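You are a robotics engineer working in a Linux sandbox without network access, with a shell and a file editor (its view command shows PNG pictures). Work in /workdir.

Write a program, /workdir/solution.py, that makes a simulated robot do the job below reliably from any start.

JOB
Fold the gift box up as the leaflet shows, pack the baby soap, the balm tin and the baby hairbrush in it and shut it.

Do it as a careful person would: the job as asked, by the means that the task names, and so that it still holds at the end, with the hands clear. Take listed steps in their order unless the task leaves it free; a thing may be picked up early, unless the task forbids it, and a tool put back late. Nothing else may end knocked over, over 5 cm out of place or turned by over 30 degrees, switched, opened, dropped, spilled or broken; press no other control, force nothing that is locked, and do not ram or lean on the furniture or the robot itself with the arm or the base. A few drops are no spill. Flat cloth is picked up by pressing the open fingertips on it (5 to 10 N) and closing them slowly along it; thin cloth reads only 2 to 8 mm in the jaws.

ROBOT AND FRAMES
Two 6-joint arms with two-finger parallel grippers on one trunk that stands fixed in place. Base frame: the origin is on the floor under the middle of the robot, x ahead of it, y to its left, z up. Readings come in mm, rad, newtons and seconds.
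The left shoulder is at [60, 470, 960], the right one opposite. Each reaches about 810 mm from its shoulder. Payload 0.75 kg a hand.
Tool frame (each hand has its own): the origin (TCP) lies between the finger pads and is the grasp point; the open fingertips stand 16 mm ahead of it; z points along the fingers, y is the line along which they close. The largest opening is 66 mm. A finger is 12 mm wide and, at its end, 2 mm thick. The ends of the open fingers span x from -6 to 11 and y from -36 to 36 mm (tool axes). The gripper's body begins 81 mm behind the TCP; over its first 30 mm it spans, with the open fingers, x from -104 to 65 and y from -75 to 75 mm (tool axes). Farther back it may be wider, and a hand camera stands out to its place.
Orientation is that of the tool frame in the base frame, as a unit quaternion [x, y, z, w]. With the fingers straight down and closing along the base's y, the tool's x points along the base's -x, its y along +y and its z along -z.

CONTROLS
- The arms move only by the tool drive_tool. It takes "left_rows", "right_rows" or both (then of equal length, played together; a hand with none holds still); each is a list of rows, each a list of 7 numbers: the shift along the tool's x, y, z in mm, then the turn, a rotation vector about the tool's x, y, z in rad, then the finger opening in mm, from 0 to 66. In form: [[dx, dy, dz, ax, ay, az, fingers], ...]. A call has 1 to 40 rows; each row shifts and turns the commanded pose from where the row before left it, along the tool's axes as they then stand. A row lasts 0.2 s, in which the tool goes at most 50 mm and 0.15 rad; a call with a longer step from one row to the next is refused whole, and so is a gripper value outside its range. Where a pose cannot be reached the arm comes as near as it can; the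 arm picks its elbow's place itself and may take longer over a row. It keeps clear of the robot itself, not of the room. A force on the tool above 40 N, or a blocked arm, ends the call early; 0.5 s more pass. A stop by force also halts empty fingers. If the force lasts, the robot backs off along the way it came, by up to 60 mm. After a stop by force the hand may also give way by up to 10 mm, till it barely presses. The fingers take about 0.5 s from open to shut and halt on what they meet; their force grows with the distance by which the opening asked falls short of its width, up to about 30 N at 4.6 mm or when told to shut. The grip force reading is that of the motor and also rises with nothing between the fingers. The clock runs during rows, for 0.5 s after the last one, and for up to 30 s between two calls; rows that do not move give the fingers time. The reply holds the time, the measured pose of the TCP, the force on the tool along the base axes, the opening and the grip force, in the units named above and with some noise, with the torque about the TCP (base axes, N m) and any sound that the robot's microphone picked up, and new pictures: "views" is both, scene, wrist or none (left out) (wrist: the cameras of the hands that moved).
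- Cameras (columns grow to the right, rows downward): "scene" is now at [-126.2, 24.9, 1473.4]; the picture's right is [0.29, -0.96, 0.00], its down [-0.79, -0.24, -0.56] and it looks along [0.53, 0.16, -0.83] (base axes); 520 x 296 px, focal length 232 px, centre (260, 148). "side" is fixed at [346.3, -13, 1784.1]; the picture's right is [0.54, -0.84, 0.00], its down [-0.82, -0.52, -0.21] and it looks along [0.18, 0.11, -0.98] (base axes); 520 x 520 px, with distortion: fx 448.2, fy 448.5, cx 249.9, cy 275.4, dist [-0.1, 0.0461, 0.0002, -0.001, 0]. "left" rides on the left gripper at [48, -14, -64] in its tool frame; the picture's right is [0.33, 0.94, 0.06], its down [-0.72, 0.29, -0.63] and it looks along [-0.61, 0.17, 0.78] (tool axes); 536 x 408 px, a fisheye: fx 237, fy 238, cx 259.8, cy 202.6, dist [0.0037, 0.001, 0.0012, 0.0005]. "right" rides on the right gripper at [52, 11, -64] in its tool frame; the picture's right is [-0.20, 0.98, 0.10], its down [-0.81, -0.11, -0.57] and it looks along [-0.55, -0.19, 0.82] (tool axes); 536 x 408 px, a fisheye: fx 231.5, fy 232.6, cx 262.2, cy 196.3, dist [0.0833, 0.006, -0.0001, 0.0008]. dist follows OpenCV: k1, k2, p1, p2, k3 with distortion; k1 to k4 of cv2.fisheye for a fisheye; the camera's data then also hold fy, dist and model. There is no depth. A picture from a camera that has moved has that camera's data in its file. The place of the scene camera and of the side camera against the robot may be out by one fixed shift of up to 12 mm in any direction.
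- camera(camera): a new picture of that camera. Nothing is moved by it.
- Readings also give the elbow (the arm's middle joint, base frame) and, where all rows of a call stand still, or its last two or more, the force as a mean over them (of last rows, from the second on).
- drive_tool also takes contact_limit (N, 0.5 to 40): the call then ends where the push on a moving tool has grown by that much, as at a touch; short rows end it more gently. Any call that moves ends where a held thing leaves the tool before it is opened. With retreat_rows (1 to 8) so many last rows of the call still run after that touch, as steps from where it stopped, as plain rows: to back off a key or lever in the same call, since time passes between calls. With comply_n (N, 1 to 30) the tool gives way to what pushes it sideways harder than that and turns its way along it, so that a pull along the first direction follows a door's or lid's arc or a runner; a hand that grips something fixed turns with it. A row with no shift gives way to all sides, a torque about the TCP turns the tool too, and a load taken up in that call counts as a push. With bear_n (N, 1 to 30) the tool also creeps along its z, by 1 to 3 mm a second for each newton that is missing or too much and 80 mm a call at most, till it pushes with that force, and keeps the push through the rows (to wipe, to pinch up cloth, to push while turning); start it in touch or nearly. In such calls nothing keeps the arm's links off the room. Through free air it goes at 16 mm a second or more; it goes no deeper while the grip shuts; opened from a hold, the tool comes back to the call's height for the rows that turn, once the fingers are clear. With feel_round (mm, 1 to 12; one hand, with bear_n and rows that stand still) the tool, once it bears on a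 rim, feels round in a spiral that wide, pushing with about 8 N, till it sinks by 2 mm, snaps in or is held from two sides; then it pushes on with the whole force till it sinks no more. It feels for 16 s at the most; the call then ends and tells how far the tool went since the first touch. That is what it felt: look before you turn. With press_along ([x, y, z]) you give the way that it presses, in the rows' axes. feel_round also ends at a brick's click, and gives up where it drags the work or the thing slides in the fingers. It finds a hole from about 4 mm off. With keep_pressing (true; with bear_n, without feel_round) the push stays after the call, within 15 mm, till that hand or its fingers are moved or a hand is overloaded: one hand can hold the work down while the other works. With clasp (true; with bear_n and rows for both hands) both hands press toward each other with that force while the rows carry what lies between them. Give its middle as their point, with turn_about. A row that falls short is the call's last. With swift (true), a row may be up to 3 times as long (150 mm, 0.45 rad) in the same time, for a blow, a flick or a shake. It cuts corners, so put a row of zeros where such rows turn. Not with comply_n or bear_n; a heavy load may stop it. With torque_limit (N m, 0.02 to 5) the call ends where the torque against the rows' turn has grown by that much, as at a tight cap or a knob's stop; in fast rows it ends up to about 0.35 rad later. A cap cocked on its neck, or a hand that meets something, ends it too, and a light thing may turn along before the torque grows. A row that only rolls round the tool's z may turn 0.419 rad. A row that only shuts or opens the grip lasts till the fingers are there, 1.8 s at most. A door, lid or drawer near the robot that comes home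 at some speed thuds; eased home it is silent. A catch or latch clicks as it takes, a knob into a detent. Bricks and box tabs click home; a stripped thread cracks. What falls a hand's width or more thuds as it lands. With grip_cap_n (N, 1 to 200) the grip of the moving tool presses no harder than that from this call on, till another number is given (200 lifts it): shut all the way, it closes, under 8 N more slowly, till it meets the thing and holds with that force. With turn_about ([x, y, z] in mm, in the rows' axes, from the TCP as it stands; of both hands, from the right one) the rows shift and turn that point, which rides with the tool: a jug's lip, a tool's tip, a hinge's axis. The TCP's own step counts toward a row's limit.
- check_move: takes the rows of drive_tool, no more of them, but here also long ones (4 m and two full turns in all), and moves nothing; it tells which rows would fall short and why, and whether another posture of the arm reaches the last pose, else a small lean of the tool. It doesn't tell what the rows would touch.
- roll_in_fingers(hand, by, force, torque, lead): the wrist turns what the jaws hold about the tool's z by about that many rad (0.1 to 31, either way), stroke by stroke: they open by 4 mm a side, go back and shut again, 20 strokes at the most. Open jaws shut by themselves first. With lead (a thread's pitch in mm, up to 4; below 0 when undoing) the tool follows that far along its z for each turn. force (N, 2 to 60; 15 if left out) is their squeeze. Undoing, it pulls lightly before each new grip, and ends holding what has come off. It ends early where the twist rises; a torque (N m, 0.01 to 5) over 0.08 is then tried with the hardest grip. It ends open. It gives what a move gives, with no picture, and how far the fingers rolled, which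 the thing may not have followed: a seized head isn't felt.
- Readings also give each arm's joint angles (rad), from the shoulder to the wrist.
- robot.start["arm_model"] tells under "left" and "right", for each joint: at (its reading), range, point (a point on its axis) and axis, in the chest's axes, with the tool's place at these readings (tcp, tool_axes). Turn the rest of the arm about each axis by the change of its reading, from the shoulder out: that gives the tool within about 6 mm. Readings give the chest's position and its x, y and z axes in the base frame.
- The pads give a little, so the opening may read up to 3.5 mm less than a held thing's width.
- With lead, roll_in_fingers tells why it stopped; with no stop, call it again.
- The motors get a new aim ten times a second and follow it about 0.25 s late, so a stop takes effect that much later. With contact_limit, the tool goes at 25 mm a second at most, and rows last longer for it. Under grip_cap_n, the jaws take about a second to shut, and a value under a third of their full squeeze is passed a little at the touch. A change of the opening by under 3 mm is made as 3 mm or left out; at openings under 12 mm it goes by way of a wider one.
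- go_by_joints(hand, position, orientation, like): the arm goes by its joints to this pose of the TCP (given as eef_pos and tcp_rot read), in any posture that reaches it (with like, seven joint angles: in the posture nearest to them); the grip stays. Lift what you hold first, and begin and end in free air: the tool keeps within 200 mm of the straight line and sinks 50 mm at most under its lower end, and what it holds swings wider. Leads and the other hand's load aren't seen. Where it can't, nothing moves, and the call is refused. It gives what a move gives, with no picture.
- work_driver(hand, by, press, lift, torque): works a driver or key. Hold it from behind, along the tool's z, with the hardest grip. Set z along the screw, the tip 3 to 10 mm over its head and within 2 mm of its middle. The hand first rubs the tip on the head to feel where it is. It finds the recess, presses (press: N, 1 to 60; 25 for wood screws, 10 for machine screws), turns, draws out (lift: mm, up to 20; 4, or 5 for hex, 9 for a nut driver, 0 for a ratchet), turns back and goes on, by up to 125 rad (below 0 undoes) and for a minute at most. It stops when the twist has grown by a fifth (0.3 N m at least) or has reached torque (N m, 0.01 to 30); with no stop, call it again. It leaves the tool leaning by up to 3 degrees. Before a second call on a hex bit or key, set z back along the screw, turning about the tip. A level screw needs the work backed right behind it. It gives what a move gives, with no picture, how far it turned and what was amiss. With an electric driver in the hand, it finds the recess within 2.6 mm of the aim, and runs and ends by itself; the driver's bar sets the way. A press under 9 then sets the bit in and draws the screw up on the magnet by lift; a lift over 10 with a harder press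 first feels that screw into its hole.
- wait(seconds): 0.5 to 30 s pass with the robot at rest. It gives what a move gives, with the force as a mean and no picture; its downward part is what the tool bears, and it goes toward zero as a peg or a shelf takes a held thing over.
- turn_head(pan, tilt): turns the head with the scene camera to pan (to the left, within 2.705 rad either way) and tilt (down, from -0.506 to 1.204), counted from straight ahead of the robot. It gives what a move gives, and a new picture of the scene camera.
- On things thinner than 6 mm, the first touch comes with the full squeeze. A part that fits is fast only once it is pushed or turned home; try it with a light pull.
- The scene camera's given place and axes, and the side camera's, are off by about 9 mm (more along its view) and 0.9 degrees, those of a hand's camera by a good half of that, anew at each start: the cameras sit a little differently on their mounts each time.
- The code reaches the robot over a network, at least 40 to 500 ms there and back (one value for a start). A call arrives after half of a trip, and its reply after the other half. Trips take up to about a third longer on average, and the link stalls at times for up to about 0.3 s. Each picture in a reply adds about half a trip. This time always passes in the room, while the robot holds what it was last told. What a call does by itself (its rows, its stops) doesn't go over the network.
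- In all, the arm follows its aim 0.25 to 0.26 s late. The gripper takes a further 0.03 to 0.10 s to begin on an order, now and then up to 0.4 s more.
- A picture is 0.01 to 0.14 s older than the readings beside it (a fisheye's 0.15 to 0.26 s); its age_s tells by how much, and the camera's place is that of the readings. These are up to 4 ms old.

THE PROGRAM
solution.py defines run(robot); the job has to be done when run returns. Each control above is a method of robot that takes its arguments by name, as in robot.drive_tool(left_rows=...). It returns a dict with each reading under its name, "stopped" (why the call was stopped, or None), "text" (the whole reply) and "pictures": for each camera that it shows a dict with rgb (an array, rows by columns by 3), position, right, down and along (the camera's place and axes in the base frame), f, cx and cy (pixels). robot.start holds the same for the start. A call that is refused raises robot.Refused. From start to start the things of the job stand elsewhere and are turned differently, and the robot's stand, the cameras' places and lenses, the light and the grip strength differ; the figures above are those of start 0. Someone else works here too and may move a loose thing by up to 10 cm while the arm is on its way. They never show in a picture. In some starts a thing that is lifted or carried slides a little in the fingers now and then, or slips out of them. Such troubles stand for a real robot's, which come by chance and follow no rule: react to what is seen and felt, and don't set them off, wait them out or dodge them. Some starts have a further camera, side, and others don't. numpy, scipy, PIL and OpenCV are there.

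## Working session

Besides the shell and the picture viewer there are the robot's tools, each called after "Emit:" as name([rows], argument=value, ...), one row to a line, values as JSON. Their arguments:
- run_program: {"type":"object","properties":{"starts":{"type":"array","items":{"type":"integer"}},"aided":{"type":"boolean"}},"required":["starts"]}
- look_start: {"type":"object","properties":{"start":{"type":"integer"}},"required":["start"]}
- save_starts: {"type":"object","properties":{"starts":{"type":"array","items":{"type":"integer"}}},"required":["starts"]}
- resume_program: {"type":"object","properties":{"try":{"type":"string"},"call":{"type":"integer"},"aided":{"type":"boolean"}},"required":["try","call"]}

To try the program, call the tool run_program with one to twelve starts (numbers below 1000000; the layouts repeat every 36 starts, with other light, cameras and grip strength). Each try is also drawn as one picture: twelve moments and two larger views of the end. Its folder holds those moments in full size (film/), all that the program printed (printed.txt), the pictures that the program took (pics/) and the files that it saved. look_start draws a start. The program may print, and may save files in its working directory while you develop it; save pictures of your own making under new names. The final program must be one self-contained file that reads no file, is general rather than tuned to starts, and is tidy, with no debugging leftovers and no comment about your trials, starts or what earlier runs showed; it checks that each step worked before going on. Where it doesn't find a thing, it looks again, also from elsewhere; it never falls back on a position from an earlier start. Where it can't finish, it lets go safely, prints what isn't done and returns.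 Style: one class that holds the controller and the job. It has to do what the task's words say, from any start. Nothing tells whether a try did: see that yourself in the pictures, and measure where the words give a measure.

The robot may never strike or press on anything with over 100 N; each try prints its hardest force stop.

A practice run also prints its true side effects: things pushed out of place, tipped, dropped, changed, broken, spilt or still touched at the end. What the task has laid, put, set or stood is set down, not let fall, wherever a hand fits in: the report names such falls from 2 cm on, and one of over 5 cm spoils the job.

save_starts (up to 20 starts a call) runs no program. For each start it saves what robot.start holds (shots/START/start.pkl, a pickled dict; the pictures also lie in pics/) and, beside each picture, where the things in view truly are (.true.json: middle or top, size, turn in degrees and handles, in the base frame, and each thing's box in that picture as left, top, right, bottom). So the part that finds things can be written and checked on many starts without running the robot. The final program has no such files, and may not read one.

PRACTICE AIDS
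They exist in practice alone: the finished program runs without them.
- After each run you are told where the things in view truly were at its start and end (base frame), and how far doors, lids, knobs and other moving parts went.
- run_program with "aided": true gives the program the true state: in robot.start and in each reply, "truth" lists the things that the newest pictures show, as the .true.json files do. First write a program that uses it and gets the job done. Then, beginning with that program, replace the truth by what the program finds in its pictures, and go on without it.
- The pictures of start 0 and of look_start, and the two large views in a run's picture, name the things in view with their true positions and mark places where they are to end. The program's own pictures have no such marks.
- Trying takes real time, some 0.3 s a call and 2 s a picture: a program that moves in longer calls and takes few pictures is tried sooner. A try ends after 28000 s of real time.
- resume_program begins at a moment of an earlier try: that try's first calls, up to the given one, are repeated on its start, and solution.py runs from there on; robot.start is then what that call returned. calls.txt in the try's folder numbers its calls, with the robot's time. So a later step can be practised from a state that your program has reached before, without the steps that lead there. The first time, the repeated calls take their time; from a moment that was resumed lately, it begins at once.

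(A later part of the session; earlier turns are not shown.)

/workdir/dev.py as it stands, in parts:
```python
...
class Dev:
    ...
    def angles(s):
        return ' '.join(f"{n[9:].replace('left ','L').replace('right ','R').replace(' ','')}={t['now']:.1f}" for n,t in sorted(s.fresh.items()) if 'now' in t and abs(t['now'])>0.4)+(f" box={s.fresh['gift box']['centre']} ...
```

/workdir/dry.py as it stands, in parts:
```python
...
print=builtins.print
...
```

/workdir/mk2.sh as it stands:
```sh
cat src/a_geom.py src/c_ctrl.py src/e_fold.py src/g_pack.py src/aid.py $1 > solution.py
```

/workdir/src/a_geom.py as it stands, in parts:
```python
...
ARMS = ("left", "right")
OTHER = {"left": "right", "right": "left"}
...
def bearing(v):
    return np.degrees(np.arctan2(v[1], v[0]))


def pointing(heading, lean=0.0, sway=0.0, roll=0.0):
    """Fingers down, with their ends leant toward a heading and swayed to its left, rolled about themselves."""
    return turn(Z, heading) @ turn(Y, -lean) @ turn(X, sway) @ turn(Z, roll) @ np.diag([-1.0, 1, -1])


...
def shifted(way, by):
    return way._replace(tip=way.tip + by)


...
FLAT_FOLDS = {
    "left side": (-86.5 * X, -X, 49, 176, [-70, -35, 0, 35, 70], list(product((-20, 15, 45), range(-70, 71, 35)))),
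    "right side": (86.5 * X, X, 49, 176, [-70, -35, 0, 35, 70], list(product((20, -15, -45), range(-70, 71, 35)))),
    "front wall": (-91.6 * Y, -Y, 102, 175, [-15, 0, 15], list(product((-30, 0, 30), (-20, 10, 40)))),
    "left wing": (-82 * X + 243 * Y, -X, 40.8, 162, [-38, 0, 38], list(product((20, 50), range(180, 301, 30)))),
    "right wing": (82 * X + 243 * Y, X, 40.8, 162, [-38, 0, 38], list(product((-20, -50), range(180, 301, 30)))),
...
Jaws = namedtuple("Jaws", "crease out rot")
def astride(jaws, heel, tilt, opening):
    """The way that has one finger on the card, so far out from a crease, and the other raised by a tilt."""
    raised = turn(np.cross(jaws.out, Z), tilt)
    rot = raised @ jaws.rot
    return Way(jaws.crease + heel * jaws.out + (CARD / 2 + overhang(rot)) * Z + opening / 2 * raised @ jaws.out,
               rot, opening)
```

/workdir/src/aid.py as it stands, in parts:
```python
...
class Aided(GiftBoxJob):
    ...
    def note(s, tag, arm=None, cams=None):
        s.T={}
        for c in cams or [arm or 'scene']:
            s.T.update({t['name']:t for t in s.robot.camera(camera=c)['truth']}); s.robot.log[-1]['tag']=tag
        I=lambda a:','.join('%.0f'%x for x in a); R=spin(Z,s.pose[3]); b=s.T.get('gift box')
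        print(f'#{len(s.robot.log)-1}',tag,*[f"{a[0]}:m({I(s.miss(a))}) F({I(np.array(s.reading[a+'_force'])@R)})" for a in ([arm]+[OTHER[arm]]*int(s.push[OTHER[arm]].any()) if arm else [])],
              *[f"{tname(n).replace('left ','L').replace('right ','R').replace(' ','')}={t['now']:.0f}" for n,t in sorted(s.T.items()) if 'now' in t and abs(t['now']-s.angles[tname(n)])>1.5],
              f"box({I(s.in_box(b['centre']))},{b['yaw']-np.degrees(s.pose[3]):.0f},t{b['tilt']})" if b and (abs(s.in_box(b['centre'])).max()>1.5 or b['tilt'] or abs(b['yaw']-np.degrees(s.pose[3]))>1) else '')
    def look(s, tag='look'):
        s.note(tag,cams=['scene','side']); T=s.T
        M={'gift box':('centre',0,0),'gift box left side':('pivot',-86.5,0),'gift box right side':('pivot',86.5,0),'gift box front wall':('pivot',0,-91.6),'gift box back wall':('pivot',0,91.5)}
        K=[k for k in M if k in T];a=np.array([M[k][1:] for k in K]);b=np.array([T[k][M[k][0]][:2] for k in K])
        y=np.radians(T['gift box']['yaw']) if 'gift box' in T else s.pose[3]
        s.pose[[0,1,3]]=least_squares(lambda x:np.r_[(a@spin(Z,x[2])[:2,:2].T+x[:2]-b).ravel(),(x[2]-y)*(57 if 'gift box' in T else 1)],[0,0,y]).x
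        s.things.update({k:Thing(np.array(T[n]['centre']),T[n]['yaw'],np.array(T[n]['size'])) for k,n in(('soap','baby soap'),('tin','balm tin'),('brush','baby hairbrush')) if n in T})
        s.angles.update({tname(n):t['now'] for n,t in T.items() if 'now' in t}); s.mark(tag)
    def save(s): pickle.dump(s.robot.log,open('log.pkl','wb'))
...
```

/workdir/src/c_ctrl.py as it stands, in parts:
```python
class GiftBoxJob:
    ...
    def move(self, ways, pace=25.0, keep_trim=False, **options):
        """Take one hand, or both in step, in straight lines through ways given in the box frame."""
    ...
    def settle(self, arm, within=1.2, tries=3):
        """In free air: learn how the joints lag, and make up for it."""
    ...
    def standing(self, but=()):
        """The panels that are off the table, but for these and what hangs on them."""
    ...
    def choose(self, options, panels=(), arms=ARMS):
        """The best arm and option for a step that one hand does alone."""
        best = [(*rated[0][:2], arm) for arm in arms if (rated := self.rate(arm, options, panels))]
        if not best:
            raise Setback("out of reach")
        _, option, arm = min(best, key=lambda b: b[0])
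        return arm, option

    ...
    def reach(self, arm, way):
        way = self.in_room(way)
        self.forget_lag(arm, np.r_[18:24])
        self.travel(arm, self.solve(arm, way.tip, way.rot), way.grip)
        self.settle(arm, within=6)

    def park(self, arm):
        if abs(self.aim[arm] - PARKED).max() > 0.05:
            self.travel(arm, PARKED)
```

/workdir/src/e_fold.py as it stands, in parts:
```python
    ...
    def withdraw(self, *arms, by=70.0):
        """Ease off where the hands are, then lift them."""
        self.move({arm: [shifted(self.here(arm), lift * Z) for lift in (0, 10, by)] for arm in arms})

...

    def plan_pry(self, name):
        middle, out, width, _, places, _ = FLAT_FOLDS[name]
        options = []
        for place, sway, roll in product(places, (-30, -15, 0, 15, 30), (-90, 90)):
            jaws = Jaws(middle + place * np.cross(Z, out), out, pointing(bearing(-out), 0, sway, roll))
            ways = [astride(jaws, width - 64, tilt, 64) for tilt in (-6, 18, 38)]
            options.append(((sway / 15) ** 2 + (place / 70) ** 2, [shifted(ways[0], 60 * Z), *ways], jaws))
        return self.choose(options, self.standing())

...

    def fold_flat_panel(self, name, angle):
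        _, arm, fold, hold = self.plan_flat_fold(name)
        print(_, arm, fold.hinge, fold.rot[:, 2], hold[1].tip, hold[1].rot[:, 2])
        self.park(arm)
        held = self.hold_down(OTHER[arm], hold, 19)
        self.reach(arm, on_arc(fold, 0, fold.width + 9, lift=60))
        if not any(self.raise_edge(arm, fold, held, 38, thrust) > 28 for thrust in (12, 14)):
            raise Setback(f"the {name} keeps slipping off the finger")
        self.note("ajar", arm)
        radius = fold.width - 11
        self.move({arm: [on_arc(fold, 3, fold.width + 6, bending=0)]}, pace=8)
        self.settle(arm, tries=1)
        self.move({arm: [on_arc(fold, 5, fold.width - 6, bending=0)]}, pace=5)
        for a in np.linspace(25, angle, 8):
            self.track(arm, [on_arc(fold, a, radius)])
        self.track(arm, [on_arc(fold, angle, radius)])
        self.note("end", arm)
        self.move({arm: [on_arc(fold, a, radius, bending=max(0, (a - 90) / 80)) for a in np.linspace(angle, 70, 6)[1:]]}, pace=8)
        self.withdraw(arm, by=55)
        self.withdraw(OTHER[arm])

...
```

```bash
cd /workdir && cat src/g_pack.py src/aid.py x.py; cat dry.py; cat pr.sh; cat show.py
```

```text
    # ---- Carrying the loose things

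    def plan_carry(self, name, places):
        """The best arm, grasp and release that take a thing to one of these places (cost, x, y, heading)."""
        thing = self.things.pop(name)
        centre, heading = self.in_box(thing.centre), thing.heading - np.degrees(self.pose[3])
        grasps = []
        for about, lean, sway in product(range(0, 360, 30 if name == "tin" else 180), range(-40, 41, 10), (-10, 0, 10)):
            rot = pointing(heading + about, lean, sway)
            opening = min(66.0, thing.size[1] + 20)
            height = 2 + overhang(rot) + opening / 2 * abs(rot[2, 1])
            tip = np.r_[centre[:2], 13] + rot[:, 2] * (height - 13) / rot[2, 2]
            grasp = Way(tip, rot, opening)
            grasps.append(((lean / 25) ** 2 + (sway / 8) ** 2, [shifted(grasp, 80 * Z), grasp], None))
        best = (np.inf,)
        for arm in ARMS:
            options = []
            for (cost, (_, (_, grasp), _), _), (own, x, y, turned) in product(self.rate(arm, grasps, self.standing())[:40], places):
                rot = turn(Z, turned - heading)
                release = Way(rot @ (grasp.tip - centre) + [x, y, centre[2]], rot @ grasp.rot, thing.size[1] + 9)
                options.append((cost + own, [shifted(release, 80 * Z), release], (grasp, release)))
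            for cost, option, _ in self.rate(arm, options, self.standing())[:1]:
                best = min(best, (cost, arm, *option[2]), key=lambda b: b[0])
        self.things[name] = thing
        return best

    def carry(self, name, places):
        _, arm, grasp, release = self.plan_carry(name, places)
        print(name, _, arm, grasp.rot[:, 2], release.tip)
        self.park(OTHER[arm])
        self.reach(arm, shifted(grasp, 80 * Z))
        self.move({arm: [shifted(grasp, 28 * Z)]})
        self.settle(arm, within=2)
        self.move({arm: [grasp]}, pace=10)
        self.move({arm: [grasp._replace(grip=0.0)] * 6}, grip_cap_n=9)
        print(self.reading[arm + "_grip_width"])
        held, placed = grasp._replace(grip=0.0), release._replace(grip=0.0)
        self.things.pop(name)
        self.move({arm: [shifted(held, 15 * Z), shifted(held, 80 * Z)]}, pace=15)
        self.reach(arm, shifted(placed, 80 * Z))
        self.settle(arm, within=2.5)
        self.move({arm: [shifted(placed, 12 * Z), placed._replace(push=-1.5 * Z)]}, pace=12)
        print(self.reading[arm + "_grip_width"], self.miss(arm))
        self.move({arm: [release] * 3}, grip_cap_n=200)
        self.withdraw(arm, by=80)

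import pickle, time
np.set_printoptions(precision=2, suppress=True, linewidth=200)
exec(open('/workdir/cal.py').read())
class Logged:
    def __init__(s, robot): s.robot=robot; s.start=robot.start; s.Refused=robot.Refused; s.log=[dict(tag='start',r=robot.start)]
    def __getattr__(s, name):
        def call(**k):
            r=getattr(s.robot,name)(**k); s.log.append(dict(tag=name,r=r))
            if name=='drive_tool':
                for l in r['text'].split('\n'):
                    if 'reach' in l or 'short' in l or 'sound' in l or 'heard' in l or 'click' in l: print('   !',len(s.log)-1,l[:200])
            return r
        return call
def tname(n): return n[9:].replace('lid wing','wing').replace('lid flap','flap')
class Aided(GiftBoxJob):
    def __init__(s, robot, resume=None):
        super().__init__(Logged(robot))
        if resume:
            import glob
            L=pickle.load(open(glob.glob(f'/workdir/runs/{resume[0]}*')[0]+'/log.pkl','rb'))
            s.__dict__.update(eval([e for e in L if e['tag']==resume[1] and 'state' in e][-1]['state'],{**globals(),'array':lambda a,shape=None,dtype=None:np.array(a,dtype).reshape(shape or np.shape(a)),'float64':float,'uint8':np.uint8,'inf':np.inf}))
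            return
        x=[t for t in robot.start['truth'] if t['name']=='gift box'][0]['centre'][0]
        c=CAL[min(CAL,key=lambda k:abs(k-x))]; s.pose=np.array(c['pose'])
        for a in ARMS: s.offsets[a]=np.radians(c[a][0]); s.shift[a]=np.array(c[a][1])
    def drive(s, steps, **o):
        super().drive(steps, **o)
        s.robot.log[-1]['cmd']={a:dict(qc=inverse(a,*s.command[a]),aim=s.aim[a].copy(),push=s.push[a],sense=s.sense[a].copy()) for a in steps}
    def settle(s, arm, **k):
        m=np.linalg.norm(s.miss(arm));n=len(s.robot.log);super().settle(arm,**k);s.robot.log[0].setdefault('settle',[]).append((arm[0],round(m,1),round(np.linalg.norm(s.miss(arm)),1),len(s.robot.log)-n))
    def mark(s, tag):
        with np.printoptions(precision=9,threshold=99999):
            s.robot.log[-1].update(tag=tag,state=repr({k:v for k,v in s.__dict__.items() if k not in('robot','reading','T')}))
        pass
    def note(s, tag, arm=None, cams=None):
        s.T={}
        for c in cams or [arm or 'scene']:
            s.T.update({t['name']:t for t in s.robot.camera(camera=c)['truth']}); s.robot.log[-1]['tag']=tag
        I=lambda a:','.join('%.0f'%x for x in a); R=spin(Z,s.pose[3]); b=s.T.get('gift box')
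        print(f'#{len(s.robot.log)-1}',tag,*[f"{a[0]}:m({I(s.miss(a))}) F({I(np.array(s.reading[a+'_force'])@R)})" for a in ([arm]+[OTHER[arm]]*int(s.push[OTHER[arm]].any()) if arm else [])],
              *[f"{tname(n).replace('left ','L').replace('right ','R').replace(' ','')}={t['now']:.0f}" for n,t in sorted(s.T.items()) if 'now' in t and abs(t['now']-s.angles[tname(n)])>1.5],
              f"box({I(s.in_box(b['centre']))},{b['yaw']-np.degrees(s.pose[3]):.0f},t{b['tilt']})" if b and (abs(s.in_box(b['centre'])).max()>1.5 or b['tilt'] or abs(b['yaw']-np.degrees(s.pose[3]))>1) else '')
    def look(s, tag='look'):
        s.note(tag,cams=['scene','side']); T=s.T
        M={'gift box':('centre',0,0),'gift box left side':('pivot',-86.5,0),'gift box right side':('pivot',86.5,0),'gift box front wall':('pivot',0,-91.6),'gift box back wall':('pivot',0,91.5)}
        K=[k for k in M if k in T];a=np.array([M[k][1:] for k in K]);b=np.array([T[k][M[k][0]][:2] for k in K])
        y=np.radians(T['gift box']['yaw']) if 'gift box' in T else s.pose[3]
        s.pose[[0,1,3]]=least_squares(lambda x:np.r_[(a@spin(Z,x[2])[:2,:2].T+x[:2]-b).ravel(),(x[2]-y)*(57 if 'gift box' in T else 1)],[0,0,y]).x
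        s.things.update({k:Thing(np.array(T[n]['centre']),T[n]['yaw'],np.array(T[n]['size'])) for k,n in(('soap','baby soap'),('tin','balm tin'),('brush','baby hairbrush')) if n in T})
        s.angles.update({tname(n):t['now'] for n,t in T.items() if 'now' in t}); s.mark(tag)
    def save(s): pickle.dump(s.robot.log,open('log.pkl','wb'))
import builtins
_out=open('out.txt','w')
def print(*a,**k): builtins.print(*a,**k,file=_out,flush=True)
def run(robot):
    j=Aided(robot)
    try:
        j.look('0')
        for n in ('right side','left side','left wing','right wing','flap'):
            try: j.pry(n)
            except Setback as e: print(n,e); j.withdraw(*ARMS)
            j.look(n)
    finally: j.save()
# kinematic dry run of solution.py: python3 dry.py START
import sys,pickle,json,time,os
exec(open('/workdir/solution.py').read());os.chdir('/workdir/tmp')
print=builtins.print
class Fake:
    Refused=RuntimeError
    def __init__(s,n):
        s.start=pickle.load(open(f'/workdir/shots/{n}/start.pkl','rb'));import glob
        T=json.load(open(glob.glob(f'/workdir/shots/{n}/pics/*scene*.true.json')[0]));s.start['truth']=T if isinstance(T,list) else T['things']
        s.r=dict(s.start);s.rows=0
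    def drive_tool(s,**k):
        r=s.r=dict(s.r);r['stopped']=None;r['text']=''
        for a in ARMS:
            p=np.array(r[a+'_eef_pos']);R=Rotation.from_quat(r[a+'_tcp_rot']).as_matrix()
            for w in k.get(a+'_rows',[]): p=p+R@w[:3];R=R@Rotation.from_rotvec(w[3:6]).as_matrix();r[a+'_grip_width']=w[6];s.rows+=1
            r[a+'_eef_pos']=p;r[a+'_tcp_rot']=Rotation.from_matrix(R).as_quat();r[a+'_joint angles']=np.insert(inverse(a,p,R),2,0)
        return r
    def camera(s,camera): return s.start
f=Fake(int(sys.argv[1]));t=time.time();run(f);print('cpu',time.time()-t,'rows',f.rows)
for d in $(ls -d /workdir/runs/$(ls /workdir/runs | tail -1 | cut -c1-3)*); do echo "== $(basename $d)"; tail -c ${1:-5000} $d/out.txt; done
import sys,pickle,glob
from lib0 import *
# usage: show.py run cam [first last step] ; rectified crop round the box for side cam
run=sorted(glob.glob(f'runs/{sys.argv[1]}*'))[-1];L=pickle.load(open(run+'/log.pkl','rb'));cams=sys.argv[2].split(',')
I=[];b=None
for i,e in enumerate(L):
    for t in e['r'].get('truth') or []:
        if t['name']=='gift box': b=t['centre']
    for cam in cams:
        c=e['r'].get('pictures',{}).get(cam)
        if c is None or i==0: continue
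        im=c['rgb']
        if cam in('side','scene'):
            u=proj(c,np.array(b)+[0,0,30]);w=105 if cam=='side' else 70
            im=cv2.warpAffine(im,np.array([[200/w,0,200-u[0]*200/w],[0,200/w,152-u[1]*200/w]]),(400,304),flags=cv2.INTER_CUBIC)
        else: im=cv2.resize(im[::-1,::-1],(400,304),interpolation=cv2.INTER_AREA)
        im=(255*(im[:,:,::-1]/255.)**.75).astype(np.uint8).copy();cv2.putText(im,f"{i} {e['tag']}",(3,14),0,.5,(0,255,255),1);I.append(im)
if len(sys.argv)>3: I=eval('I['+sys.argv[3]+']')
I+=[I[0]*0]*(-len(I)%4) if len(I)>4 else []
cv2.imwrite('tmp/a.png',np.vstack([np.hstack(I[i:i+4]) for i in range(0,len(I),4)]))
```

```bash
cd /workdir && cat vis.py; cat tmp/fg.py; cat tmp/ba2.py; cat cal.py; cat lib0.py; cat tmp/ld.py; cat tmp/tr.py
```

```text
from scipy.spatial import cKDTree
from scipy.ndimage import map_coordinates
from scipy.optimize import least_squares
CARD=1.0
def sym(h): return h+[(-x,y) for x,y in h[::-1]]
def mirror(p): return [(-x,y) for x,y in p[::-1]]
SIDE=[(86.5,-88.2),(135.5,-88.2),(135.5,88.2),(86.5,88.2)]
FEAR=[(90.5,-147.3),(123.5,-147.3),(133.6,-127.4),(133.6,-88.2),(90.5,-88.2)]
BEAR=[(90.5,88.2),(133.6,88.2),(133.6,126.1),(123.5,146.1),(90.5,146.1)]
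WING=[(82,147.5),(96.6,153.7),(108.8,167.3),(122.8,192.9),(122.8,292.6),(82,309)]
# name: parent, hinge point, hinge axis, outline
PANELS={
 'base':(None,None,None,sym([(86.5,-91.6),(86.5,91.5)])),
 'sideR':('base',(86.5,0),(0,-1),SIDE),'sideL':('base',(-86.5,0),(0,1),mirror(SIDE)),
 'fearR':('sideR',(0,-88.2),(-1,0),FEAR),'fearL':('sideL',(0,-88.2),(-1,0),mirror(FEAR)),
 'bearR':('sideR',(0,88.2),(1,0),BEAR),'bearL':('sideL',(0,88.2),(1,0),mirror(BEAR)),
 'front':('base',(0,-91.6),(-1,0),sym([(87.5,-140.7),(87.5,-91.6)])),
 'top':('front',(0,-140.7),(-1,0),sym([(84,-147.5),(84,-140.7)])),
 'inner':('top',(0,-147.5),(-1,0),sym([(29.8,-193.6),(31.8,-196.5),(63.3,-196.5),(65.3,-193.6),(80.8,-193.6),(83.6,-147.5)])),
 'back':('base',(0,91.5),(1,0),sym([(87.5,91.5),(87.5,140.5)])),
 'lid':('back',(0,140.5),(1,0),sym([(82,140.5),(82,315.9)])),
 'wingR':('lid',(82,0),(0,-1),WING),'wingL':('lid',(-82,0),(0,1),mirror(WING)),
 'flap':('lid',(0,313.8),(1,0),sym([(77.8,313.8),(65.1,356)])),
}
def to_pixels(c,d):
    x,y,z=d[...,0],d[...,1],d[...,2]
    if c.get('model')=='fisheye':
        r=np.hypot(x,y)+1e-9;t=np.arctan2(r,z);k=c['dist'];t2=t*t
        s=t*(1+t2*(k[0]+t2*(k[1]+t2*(k[2]+t2*k[3]))))/r
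        u,v=x*s,y*s
    else:
        z=np.maximum(z,1e-3);u,v=x/z,y/z
        if 'dist' in c:
            k1,k2,p1,p2,k3=c['dist'];r2=u*u+v*v;s=1+k1*r2+k2*r2**2+k3*r2**3
            u,v=u*s+2*p1*u*v+p2*(r2+2*u*u),v*s+p1*(r2+2*v*v)+2*p2*u*v
    return np.stack([c['cx']+c['f']*u,c['cy']+c.get('fy',c['f'])*v],-1)
def to_rays(c,px):
    m=(np.asarray(px,float)-[c['cx'],c['cy']])/[c['f'],c.get('fy',c['f'])]
    if c.get('model')=='fisheye':
        r=np.linalg.norm(m,axis=-1)+1e-9;t=r.copy();k=c['dist']
        for _ in range(12):
            t2=t*t;t=0.5*t+0.5*r/(1+t2*(k[0]+t2*(k[1]+t2*(k[2]+t2*k[3]))))
        return np.concatenate([m*(np.sin(t)/r)[...,None],np.cos(t)[...,None]],-1)
    d=np.concatenate([m,np.ones_like(m[...,:1])],-1)
    if 'dist' in c:
        for _ in range(8): d[...,:2]+=(px-to_pixels(c,d))/c['f']
    return d/np.linalg.norm(d,axis=-1,keepdims=True)
def card_edges(c,step=3):
    im=cv2.GaussianBlur(c['rgb'].astype(np.float32),(0,0),0.7)
    r,g=im[...,0],im[...,1]
    m=cv2.morphologyEx(((g-r)/(g+r+20)>0.17).astype(np.uint8),cv2.MORPH_OPEN,np.ones((3,3)))
    P=[];N=[]
    for k in cv2.findContours(m,cv2.RETR_LIST,cv2.CHAIN_APPROX_NONE)[0]:
        k=k[:,0].astype(float)
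        if len(k)<30: continue
        t=np.roll(k,-3,0)-np.roll(k,3,0);t/=np.linalg.norm(t,axis=1)[:,None]+1e-9
        P.append(k[::step]);N.append(np.c_[-t[:,1],t[:,0]][::step])
    if not P: return np.zeros((0,2)),np.zeros((0,2)),m
    P=np.vstack(P);N=np.vstack(N);t=np.arange(-4,5.01,.5)
    S=P[:,None]+t[:,None]*N[:,None]
    a=map_coordinates(r,[S[...,1],S[...,0]],order=1)
    d=np.maximum(a[:,2:]-a[:,:-2],0);w=np.maximum(d-0.6*d.max(1,keepdims=True),0)+1e-9
    off=(w*t[1:-1]).sum(1)/w.sum(1)
    out=a[:,-4:].min(1);ins=a[:,:3].mean(1)
    ok=(out>55)&(out>1.5*ins+15)&(ins>0.01)&(abs(off)<3)
    return (P+(off[:,None]-0.3)*N)[ok],N[ok],m
def panel_frames(pose,ang):
    F={'base':(rz(pose[3]),np.array(pose[:3],float))}
    for n,(par,hp,ax,_) in PANELS.items():
        if par:
            R,p=F[par];a=np.radians(ang.get(n,0.));A=rx(a*ax[0]) if ax[0] else ry(a*ax[1]);h=np.array([*hp,0.])
            F[n]=(R@A,p+R@(h-A@h))
    return F
NAMES=list(PANELS)
def _edges():
    E=[];S=[]
    for i,n in enumerate(NAMES):
        o=np.array(PANELS[n][3],float)
        for j,z in enumerate((-CARD/2,CARD/2)):
            for a,b in zip(o,np.roll(o,-1,0)):
                k=int(np.ceil(np.linalg.norm(b-a)/3))
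                S+=[(len(E),t,2*i+j) for t in np.arange(k)/k]
                E.append((i,*a,z,*b,z))
    return np.array(E),np.array(S)
EDGES,SAMPLES=_edges()
def edge_ends(pose,ang):
    F=panel_frames(pose,ang);i=EDGES[:,0].astype(int)
    R=np.array([F[n][0] for n in NAMES])[i];p=np.array([F[n][1] for n in NAMES])[i]
    return np.einsum('nij,nj->ni',R,EDGES[:,1:4])+p,np.einsum('nij,nj->ni',R,EDGES[:,4:7])+p
def silhouette(c,cp,cR,A,B):
    e=SAMPLES[:,0].astype(int);D=(B-A)[e];P=A[e]+SAMPLES[:,1:2]*D
    d=(P-cp)@cR;u=to_pixels(c,d).clip(-3000,3000)
    h,w=c['rgb'].shape[:2];m=np.zeros((h*2,w*2),np.uint8)
    cut=np.flatnonzero(np.diff(SAMPLES[:,2]))+1
    loops=np.split(np.round((u*2+.5)*16).astype(np.int32),cut)
    for a,b in zip(loops[::2],loops[1::2]):
        for l in (a,b,(a+b)//2): cv2.fillPoly(m,[l],1,shift=4)
    D=D/np.linalg.norm(D,axis=1)[:,None]
    u=to_pixels(c,d+1.5*D@cR);t=to_pixels(c,d+2*D@cR)-u;n=np.c_[-t[:,1],t[:,0]]/(np.linalg.norm(t,axis=1)[:,None]+1e-9)
    ok=(d[:,2]>0.1*np.linalg.norm(d,axis=1))&(u[:,0]>3)&(u[:,0]<w-4)&(u[:,1]>3)&(u[:,1]<h-4)
    u,n,e=u[ok],n[ok],e[ok]
    at=lambda s:m[tuple(np.round((u+s*n)*2+.5).astype(int).T[::-1])]>0
    a,b=at(1.0)|at(3),at(-1.0)|at(-3)
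    n=np.where(a[:,None],-n,n);ok=a!=b
    return u[ok],n[ok],e[ok],m
def match(c,cp,cR,A,B,gate):
    u,n,e,_=silhouette(c,cp,cR,A,B)
    if len(u)==0 or len(c['px'])==0: return np.zeros(0,int),np.zeros(0,int)
    k=gate*1.5
    d,i=cKDTree(np.c_[u,k*n]).query(np.c_[c['px'],k*c['nr']])
    ok=np.flatnonzero(d<gate)
    return ok,e[i[ok]]
def edge_residual(c,cp,cR,A,B,m):
    n=np.cross(A[m[1]]-cp,B[m[1]]-cp);n/=np.linalg.norm(n,axis=1)[:,None]
    return c['f']*((n@cR)*c['rays'][m[0]]).sum(1)
def prepare(c):
    c=dict(c);c['px'],c['nr'],c['mask']=card_edges(c);c['rays']=to_rays(c,c['px'])
    c['R']=Rot.from_matrix(np.c_[c['right'],c['down'],c['along']]).as_matrix();c['p']=np.array(c['position'],float)
    return c
def expm(v): return Rot.from_rotvec(v).as_matrix()
import sys,pickle,os
for f in('dev','kin','vis'): exec(open(f+'.py').read())
np.set_printoptions(precision=2)
def dark_edges(rgb):
    v=cv2.GaussianBlur(rgb.astype(np.float32).max(2),(0,0),0.7)
    m=cv2.morphologyEx((v<62).astype(np.uint8),cv2.MORPH_OPEN,np.ones((3,3)))
    P=[];N=[]
    for k in cv2.findContours(m,cv2.RETR_LIST,cv2.CHAIN_APPROX_NONE)[0]:
        k=k[:,0].astype(float)
        if len(k)<100: continue
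        t=np.roll(k,-3,0)-np.roll(k,3,0);t/=np.linalg.norm(t,axis=1)[:,None]+1e-9
        P.append(k[::2]);N.append(np.c_[-t[:,1],t[:,0]][::2])
    P=np.vstack(P);N=np.vstack(N);t=np.arange(-4,5.01,.5)
    S=P[:,None]+t[:,None]*N[:,None];a=map_coordinates(v,[S[...,1],S[...,0]],order=1)
    d=np.maximum(a[:,2:]-a[:,:-2],0);w=np.maximum(d-0.6*d.max(1,keepdims=True),0)+1e-9
    off=(w*t[1:-1]).sum(1)/w.sum(1);ok=(a[:,-4:].min(1)>a[:,:3].mean(1)+40)&(abs(off)<3)
    return (P+(off[:,None]-.3)*N)[ok],N[ok]
def lines(s,g):
    x0,x1,yi,yo,a0,a1,b0,b1,c0,c1=s;A=[];B=[]
    for sg in(1,-1):
        T=np.array([[x0,yi,16],[x1,yi,16],[x1,yo,16],[x0,yo,16]]);D=np.array([[a0,b0,-1],[a1,b1,-1],[a1,c1,-1],[a0,c0,-1]])*35
        for i in range(4):
            for a,b in((T[i],T[i]+D[i]),(T[i],T[(i+1)%4])):
                A.append((a+[0,g/2,0])*[1,sg,1]);B.append((b+[0,g/2,0])*[1,sg,1])
    return np.array(A),np.array(B)
def fmatch(c,p,R,A,B,gate):
    U=[];Nn=[];E=[]
    for f in(0,8):
        Vs=np.vstack([A[f:f+8],B[f:f+8]])-p
        for e in range(f,f+8):
            n=unit(np.cross(A[e]-p,B[e]-p));d=Vs@n
            if d.min()<-1e-3 and d.max()>1e-3: continue
            if d.max()>1e-3: n=-n
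            k=int(np.linalg.norm(B[e]-A[e]))+1;P=A[e]+((np.arange(k)+.5)/k)[:,None]*(B[e]-A[e])
            u=to_pixels(c,(P-p)@R);v=to_pixels(c,(P+.1*n-p)@R)-u
            U.append(u);Nn.append(v/np.linalg.norm(v,axis=1)[:,None]);E+=[e]*k
    U=np.vstack(U);Nn=np.vstack(Nn);E=np.array(E);k=gate*2
    d,i=cKDTree(np.c_[c['px'],k*c['nr']]).query(np.c_[U,k*Nn]);ok=d<gate
    return i[ok],E[ok]
C=[]
for st in sorted(map(int,os.listdir('shots'))):
    d=pickle.load(open(f'shots/{st}/start.pkl','rb'))
    for h in H:
        c=dict(d['pictures'][h]);c['px'],c['nr']=dark_edges(c['rgb']);c['rays']=to_rays(c,c['px']);R=Rot.from_quat(d[h+'_tcp_rot']).as_matrix()
        c['p0']=R.T@(c['position']-d[h+'_eef_pos']);c['R']=R.T@np.c_[c['right'],c['down'],c['along']];c['x']=np.zeros(6);c['id']=(st,h);C.append(c)
s=np.array([-2.5,9.5,0,2,-.5,.2,.07,.07,.42,.42])
cam=lambda c,x:(c['p0']+x[:3],expm(np.radians(x[3:]))@c['R'])
sig=np.array([5,5,5,.4,.4,.4])*2
for it,gate in enumerate((60,50,35,20,10,6,5,5,4,4,4)):
    A,B=lines(s,66)
    Hh=np.diag(1/np.array([3,3,.01,.3]+[.2]*6)**2);gg=0;rr=[]
    for c in C:
        m=c['m']=fmatch(c,*cam(c,c['x']),A,B,gate)
        f=lambda x,A=A,B=B:np.r_[edge_residual(c,*cam(c,x),A,B,m),x/sig]
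        r=least_squares(f,c['x'],loss='cauchy',f_scale=gate/5);c['x']=r.x;r=r.fun;c['r']=r
        w=1/(1+(r/(gate/5))**2);w[-6:]=1
        Jc=np.array([(f(c['x']+e*.01)-r)/.01 for e in np.eye(6)]).T;Jx=np.array([(f(c['x'],*lines(s+e*.001,66))-r)/.001 for e in np.eye(10)]).T
        Ci=np.linalg.inv(Jc.T@(w[:,None]*Jc));Wx=Jx.T@(w[:,None]*Jc)
        Hh=Hh+Jx.T@(w[:,None]*Jx)-Wx@Ci@Wx.T;gg=gg+Jx.T@(w*r)-Wx@Ci@Jc.T@(w*r)
    if it>=2: s=s-np.linalg.solve(Hh,gg)
print(s.round(3).tolist(),np.median([np.median(abs(c['r'])) for c in C]))
Xs=np.array([c['x'] for c in C]);print(Xs.mean(0),Xs.std(0),sorted(len(c['m'][0]) for c in C)[::6])
print(np.std([c['R'].T@c['x'][:3] for c in C],0))
for c in C:
    if c['id'][0] in(26,32,6): print(c['id'],c['x'],len(c['m'][0]))
import sys,pickle
for f in('dev','kin','vis'): exec(open(f+'.py').read())
out=pickle.load(open('tmp/ba.pkl','rb'))
def grav(h,q):
    p,R,P,Ax=fk(h,q,True)
    ms=[(0.8,P[1]+(P[2]-P[1])*0.7,1),(0.73,(P[2]+P[3])/2,2),(0.75,p+R@[-20,0,-115],5)]
    return np.array([sum(Ax[j]@np.cross((c-P[j])/1000,[0,0,-9.8*m]) for m,c,k in ms if j<=k) for j in range(6)])
G={'off':(6,3),'mp':(3,4),'mr':(3,.4),'base':(3,10),'tilt':(2,1),'sag':(6,.5),'lash':(6,.5),'len':(3,3),'gain':(6,2),'sin':(12,1),'tA':(3,10),'tB':(3,10),'tC':(3,10),'tD':(3,10),'rD':(2,2),'rB':(2,2),'poff':(5,3)}
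def fit(h,V,use):
    def un(x):
        d={k:np.zeros(n) for k,(n,s) in G.items()};i=0
        for k in use: d[k]=x[i:i+G[k][0]];i+=G[k][0]
        return d
    sig=np.concatenate([[G[k][1]]*G[k][0] for k in use])
    def err(x):
        d=un(x);E=[]
        for c in V:
            q=c['q']
            dq=d['off']+d['sag']*c['tau']+d['lash']*np.sign(c['qc']-q)+d['gain']*(q-V[0]['q'])+d['sin'][:6]*np.sin(q)+d['sin'][6:]*np.cos(q)
            p,R,P,Ax=fk(h,q+np.radians(dq),True)
            p=p+d['len'][0]*unit(P[2]-P[1])+d['len'][1]*unit(P[3]-P[2])+d['len'][2]*Ax[1]
            fr=lambda y,z:np.c_[np.cross(y,z),y,z]
            g=SIGN[h];p=p+fr(Ax[1],Z)@d['tA']+fr(Ax[2],g*Ax[3])@d['tB']+fr(Ax[4],g*Ax[3])@d['tC']+fr(Ax[4],g*Ax[5])@d['tD']+np.radians(d['poff'])@np.cross(Ax[:5],p-P[:5])
            R=expm(np.radians(d['rD'][0]*np.cross(Ax[4],Ax[5])+d['rD'][1]*np.cross(Ax[4],Ax[3])+d['rB'][0]*np.cross(Ax[2],Ax[3])+d['rB'][1]*np.cross(Ax[0],Ax[1])))@R
            T=expm(np.radians([*d['tilt'],0]));p=P[0]+T@(p-P[0])+d['base'];R=T@R
            E.append(np.r_[p+R@(c['mp']+d['mp'])-c['fp'],np.degrees(rv(R@expm(np.radians(d['mr']))@c['mR']@c['fR'].T))])
        return np.array(E)
    W=np.array([c['W'] for c in V])
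    r=least_squares(lambda x:np.r_[np.einsum('nij,nj->ni',W,err(x)).ravel(),x/sig],np.zeros(len(sig)))
    return r.cost,un(r.x),err(r.x)
for run,(pose,VV) in out.items():
  for h in H:
    V=[c for c in VV[h] if len(c['m'][0])>60]
    for c in V:
        c['tau']=grav(h,c['q']);C=np.linalg.inv(c['J'].T@c['J'])*1+np.diag([.3]*3+[.05]*3)**2;c['W']=np.linalg.cholesky(np.linalg.inv(C)).T
    b=['off','mp','mr']+sys.argv[1:]
    c,d,e=fit(h,V,b);print(run,h,len(V),round(c),e.std(0),{k:d[k] for k in b})
    print('     ',{k:round(fit(h,V,b+[k])[0]) for k in G if k not in b})
CAL= {392: {'pose': [392.1988, 60.3413, 737.3333, 0.0814], 'left': ([1.194, 0.517, -0.347, -4.076, -4.006, -8.056], [-15.16, -1.46, -0.03]), 'right': ([-0.116, 0.116, -0.193, 0.51, 2.107, -0.624], [6.06, -0.44, -0.33])}, 457: {'pose': [457.1119, 95.026, 739.6667, 0.2429], 'left': ([0.337, 0.262, -0.215, -1.657, 0.982, -1.315], [1.41, 0.04, 0.35]), 'right': ([-0.739, 0.263, -0.19, 3.353, 3.686, -0.512], [13.19, -4.06, 0.85])}, 440: {'pose': [439.8616, 76.144, 745.6667, -0.4249], 'left': ([0.271, 0.205, 0.075, -0.806, -1.428, -3.548], [-2.67, 1.11, 1.57]), 'right': ([-0.024, -0.276, -0.191, 0.523, 1.002, 1.645], [2.59, -0.12, -1.93])}}
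import numpy as np, cv2
from scipy.spatial.transform import Rotation as Rot, Slerp
def proj(c,P):
    P=np.asarray(P,float); d=P-np.asarray(c['position'])
    x=d@np.asarray(c['right']);y=d@np.asarray(c['down']);z=d@np.asarray(c['along'])
    f=c['f'];fy=c.get('fy',f)
    if c.get('model')=='fisheye':
        r=np.hypot(x,y)+1e-9; th=np.arctan2(r,z);k=c['dist']
        td=th*(1+k[0]*th**2+k[1]*th**4+k[2]*th**6+k[3]*th**8)
        u,v=td*x/r,td*y/r
    else:
        u,v=x/z,y/z
        if 'dist' in c:
            k1,k2,p1,p2,k3=c['dist'];r2=u*u+v*v;s=1+k1*r2+k2*r2**2+k3*r2**3
            u,v=u*s+2*p1*u*v+p2*(r2+2*u*u),v*s+p1*(r2+2*v*v)+2*p2*u*v
    return np.stack([c['cx']+f*u,c['cy']+fy*v],-1)
def rect(c,o,ex,ey,w,h,sc):
    xs=(np.arange(int(w*sc))/sc-w/2);ys=(np.arange(int(h*sc))/sc-h/2)
    P=np.asarray(o)+xs[None,:,None]*np.asarray(ex)+ys[:,None,None]*np.asarray(ey)
    uv=proj(c,P).astype(np.float32)
    return cv2.remap(c['rgb'],uv[...,0],uv[...,1],cv2.INTER_CUBIC)
import sys,pickle,glob
exec(open('/workdir/solution.py').read())
print=builtins.print
def load(run,tag):
    global L
    L=pickle.load(open(glob.glob(f'/workdir/runs/{run}*')[0]+'/log.pkl','rb'))
    class R: start=L[0]['r'];Refused=Exception
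    return Aided(R,(run,tag))
exec(open('/workdir/tmp/ld.py').read())
j=load(sys.argv[1],sys.argv[2])
I=lambda a,f='%.0f':','.join(f%x for x in a)
for i in range(int(sys.argv[3]),min(len(L),int(sys.argv[4]))):
    if 'left_joint angles' not in L[i]['r']: continue
    j.reading=L[i]['r'];Rz=spin(Z,j.pose[3]);C=L[i].get('cmd',{})
    print(i,*[f"| {a[0]}({I(j.tip_in_box(a),'%.1f')}) F({I(np.array(j.reading[a+'_force'])@Rz)})"+(f" aim({I(j.in_box(j.fingertips(a,C[a]['aim'])[0]))}) P({I(C[a]['push']@Rz)})"+(f" lag({I((C[a]['qc']-j.joints(a))*1e3)}) s({I(C[a]['sense'])})" if len(sys.argv)>5 else '') if a in C else '') for a in ARMS if a in C or len(sys.argv)<6])
```

View /workdir/start0/pics/000_scene.png

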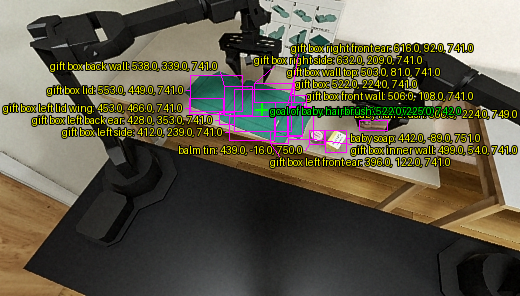

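```bash
cd /workdir && cp -r src tmp/src_034 && python3 - <<'E'
import re
s=open('src/e_fold.py').read()
a=s.index('    def plan_pry'); b=s.index('    def fold_flat_panel')
new='''    def plan_bite(self, name):
        middle, out, width, _, places, _ = FLAT_FOLDS[name]
        options = []
        for place, sway, roll in product(places, (-30, -15, 0, 15, 30), (-90, 90)):
            jaws = Jaws(middle + place * np.cross(Z, out), out, pointing(bearing(-out), 0, sway, roll))
            ways = [astride(jaws, *at) for at in ((width - 62, -2, 66), (-35, BITE_TILT, 50), (-44, 25, 20))]
            options.append(((sway / 15) ** 2 + (place / 70) ** 2, [shifted(ways[0], 70 * Z), *ways], jaws))
        return self.choose(options, self.standing(but=[name]))

    def heel(self, arm, jaws):
        """How far out from the crease the inner finger stands."""
        here = self.here(arm)
        across = here.rot[:, 1] * np.sign(here.rot[:, 1] @ jaws.out)
        return (here.tip - self.opening(arm) / 2 * across - jaws.crease) @ jaws.out

    def opening(self, arm):
        return self.reading[arm + "_grip_width"]

    def bite(self, name, goal, force=24, squeeze=17):
        """With one finger pressing beside the crease, squeeze a panel's edge with the other and roll it over."""
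        arm, (_, _, jaws) = self.plan_bite(name)
        width, angle = FLAT_FOLDS[name][2], self.angles[name]
        edge = width * np.cos(np.radians(angle)) + 3 * np.sin(np.radians(angle))
        level = astride(jaws, max(edge - 62, -45), -1.8 if angle < 6 else 1, 66)
        self.park(OTHER[arm])
        self.reach(arm, shifted(level, 70 * Z))
        self.move({arm: [shifted(level, (6 + width * np.sin(np.radians(angle))) * Z)]})
        self.settle(arm)
        self.move({arm: [shifted(level, 5 * Z)]}, pace=15)
        self.move({arm: [level, level._replace(push=-force * Z)]}, pace=3)
        push = -force * Z - 4 * jaws.out

        def roll(tilt, least, cap, closing=0.0):
            way = astride(jaws, self.heel(arm, jaws), tilt, max(self.opening(arm) - closing, least))
            self.move({arm: [way._replace(grip=least, push=push)] * (3 if closing else 1)}, pace=2.5, grip_cap_n=cap)
            self.note("t%d w%.0f/%.0f h%.1f" % (tilt, self.opening(arm), least, self.heel(arm, jaws)), arm)

        roll(-1.8 if angle < 6 else 1, max(edge + 1, 52), 9, 5)
        for tilt, cap in ((-2.8, 9), (1, 9)) * (angle < 6) + ((10, squeeze), (22, squeeze), (BITE_TILT, squeeze)):
            roll(tilt, max(edge + 1, self.opening(arm) - 12), cap)
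        if angle > 25:
            tilt = min(BITE_TILT, 12 + 0.7 * (180 - goal))
            for _ in range(6):
                before = self.opening(arm)
                lean = np.radians(goal)
                last = max(4, (-self.heel(arm, jaws) * np.sin(lean)) / np.sin(lean - np.radians(tilt)))
                if before < max(last, 20) + 2:
                    break
                roll(BITE_TILT, max(before - 12, last, 20), squeeze + 4, 12)
                if before - self.opening(arm) < 3:
                    break
            if self.opening(arm) < max(last, 20) + 2 and self.heel(arm, jaws) < -30:
                roll(tilt, self.grip[arm], squeeze + 4)
        for share in (0.5, 1):
            opening = self.opening(arm) + share * (66 - self.opening(arm))
            self.move({arm: [astride(jaws, self.heel(arm, jaws), 18, opening)._replace(push=push / 2)]}, pace=8, grip_cap_n=200)
        self.withdraw(arm)

'''
open('src/e_fold.py','w').write(s[:a]+new+s[b:])
s=open('src/a_geom.py').read()
s=s.replace('\n\n\nJaws =','\n\nBITE_TILT = 35.0\nJaws =')
open('src/a_geom.py','w').write(s)
E
cat > x.py <<'E'
def run(robot):
    j=Aided(robot)
    try:
        j.look('0')
        for n,g,r in (('right side',147,76),('left wing',180,92)):
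            for k in range(5):
                try: j.bite(n,g)
                except Setback as e: print(n,e); j.withdraw(*ARMS)
                j.look(n+str(k))
                if j.angles[n]>r: break
    finally: j.save()
E
sh mk2.sh x.py; export OMP_NUM_THREADS=1; python3 dry.py 32 | tail -3
```

```text
#210 t35 w42/42 h-4.9 l:m(5,6,-11) F(-1,1,0) 
#215 left wing4 
cpu 0.8665165901184082 rows 945
```

Emit:
run_program(starts=[32], aided=true)

```text
start 32: the program ran to its end; ended at 336 s after 222 calls; force stops 0; side effects: none; picture: runs/035_start32/film.png
truly, at the start (base frame, mm): gift box middle [457.0, 95.0, 740.0], turned 14.0 degrees; baby soap middle [346.0, -157.0, 750.0], turned 79.0 degrees; gift box inside top [457.0, 97.0, 741.0], turned 14.0 degrees; balm tin middle [319.0, -75.0, 748.0], turned 162.0 degrees; baby hairbrush middle [639.0, -236.0, 748.0], turned 158.0 degrees; gift box left side middle [349.0, 68.0, 740.0], turned to 0.0 degrees (shut 90.0, open 0.0); gift box left back ear middle [322.0, 181.0, 740.0], turned to 0.0 degrees (shut 90.0, open 0.0); gift box left front ear middle [378.0, -46.0, 740.0], turned to -0.0 degrees (shut 90.0, open 0.0); gift box inner wall middle [498.0, -72.0, 740.0], turned to 0.0 degrees (shut 90.0, open 0.0); gift box back wall middle [429.0, 208.0, 740.0], turned to -0.0 degrees (shut 90.0, open 0.0); gift box front wall middle [485.0, -18.0, 740.0], turned to -0.0 degrees (shut 90.0, open 0.0); gift box wall top middle [492.0, -45.0, 740.0], turned to -0.0 degrees (shut 90.0, open 0.0); gift box right side middle [565.0, 122.0, 740.0], turned to 0.0 degrees (shut 90.0, open 0.0); gift box left lid wing middle [304.0, 294.0, 740.0], turned to 0.0 degrees (shut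 90.0, open 0.0); gift box lid middle [402.0, 315.0, 740.0], turned to 0.0 degrees (shut 90.0, open 0.0); gift box right back ear middle [537.0, 234.0, 740.0], turned to 0.0 degrees (shut 90.0, open 0.0)
truly, at the end (base frame, mm): gift box middle [443.0, 85.0, 740.0], turned 14.0 degrees; baby soap middle [346.0, -157.0, 750.0], turned 79.0 degrees; gift box inside top [443.0, 87.0, 741.0], turned 14.0 degrees; balm tin middle [302.0, -83.0, 748.0], turned 160.0 degrees; baby hairbrush middle [639.0, -236.0, 748.0], turned 158.0 degrees; gift box left lid wing middle [310.0, 289.0, 759.0], turned to 98.1 degrees (shut 90.0, open 0.0); gift box lid middle [388.0, 305.0, 740.0], turned to 0.0 degrees (shut 90.0, open 0.0); gift box left back ear middle [307.0, 170.0, 740.0], turned to 0.1 degrees (shut 90.0, open 0.0); gift box back wall middle [415.0, 198.0, 740.0], turned to -0.0 degrees (shut 90.0, open 0.0); gift box lid flap middle [362.0, 409.0, 740.0], turned to 0.1 degrees (shut 90.0, open 0.0); gift box right lid wing middle [485.0, 333.0, 740.0], turned to 0.2 degrees (shut 90.0, open 0.0); gift box right back ear middle [509.0, 221.0, 762.0], turned to 0.0 degrees (shut 90.0, open 0.0); gift box left side middle [335.0, 58.0, 740.0], turned to 0.1 degrees (shut 90.0, open 0.0); gift box right side middle [538.0, 109.0, 762.0], turned to 63.4 degrees (shut 90.0, open 0.0); gift box left front ear middle [364.0, -56.0, 740.0], turned to 0.1 degrees (shut 90.0, open 0.0); gift box front wall middle [471.0, -28.0, 740.0], turned to 0.0 degrees (shut 90.0, open 0.0)
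truly, parts that move: gift box left side turns from 90 (shut) to 0 (open) degrees: 0 at the start, 0 to 0.1 on the way, 0.1 at the end; gift box left back ear turns from 90 (shut) to 0 (open) degrees: 0 at the start, 0 to 0.1 on the way, 0.1 at the end; gift box left front ear turns from 90 (shut) to 0 (open) degrees: -0 at the start, -0 to 0.1 on the way, 0.1 at the end; gift box inner wall turns from 90 (shut) to 0 (open) degrees: 0 at the start, 0 to 0 on the way, -0 at the end; gift box back wall turns from 90 (shut) to 0 (open) degrees: -0 at the start, -0.1 to 0.1 on the way, -0 at the end; gift box front wall turns from 90 (shut) to 0 (open) degrees: -0 at the start, -0 to 0.2 on the way, 0 at the end; gift box wall top turns from 90 (shut) to 0 (open) degrees: -0 at the start, -0 to -0 on the way, -0 at the end; gift box right side turns from 90 (shut) to 0 (open) degrees: 0 at the start, 0 to 116.8 on the way, 63.4 at the end
```

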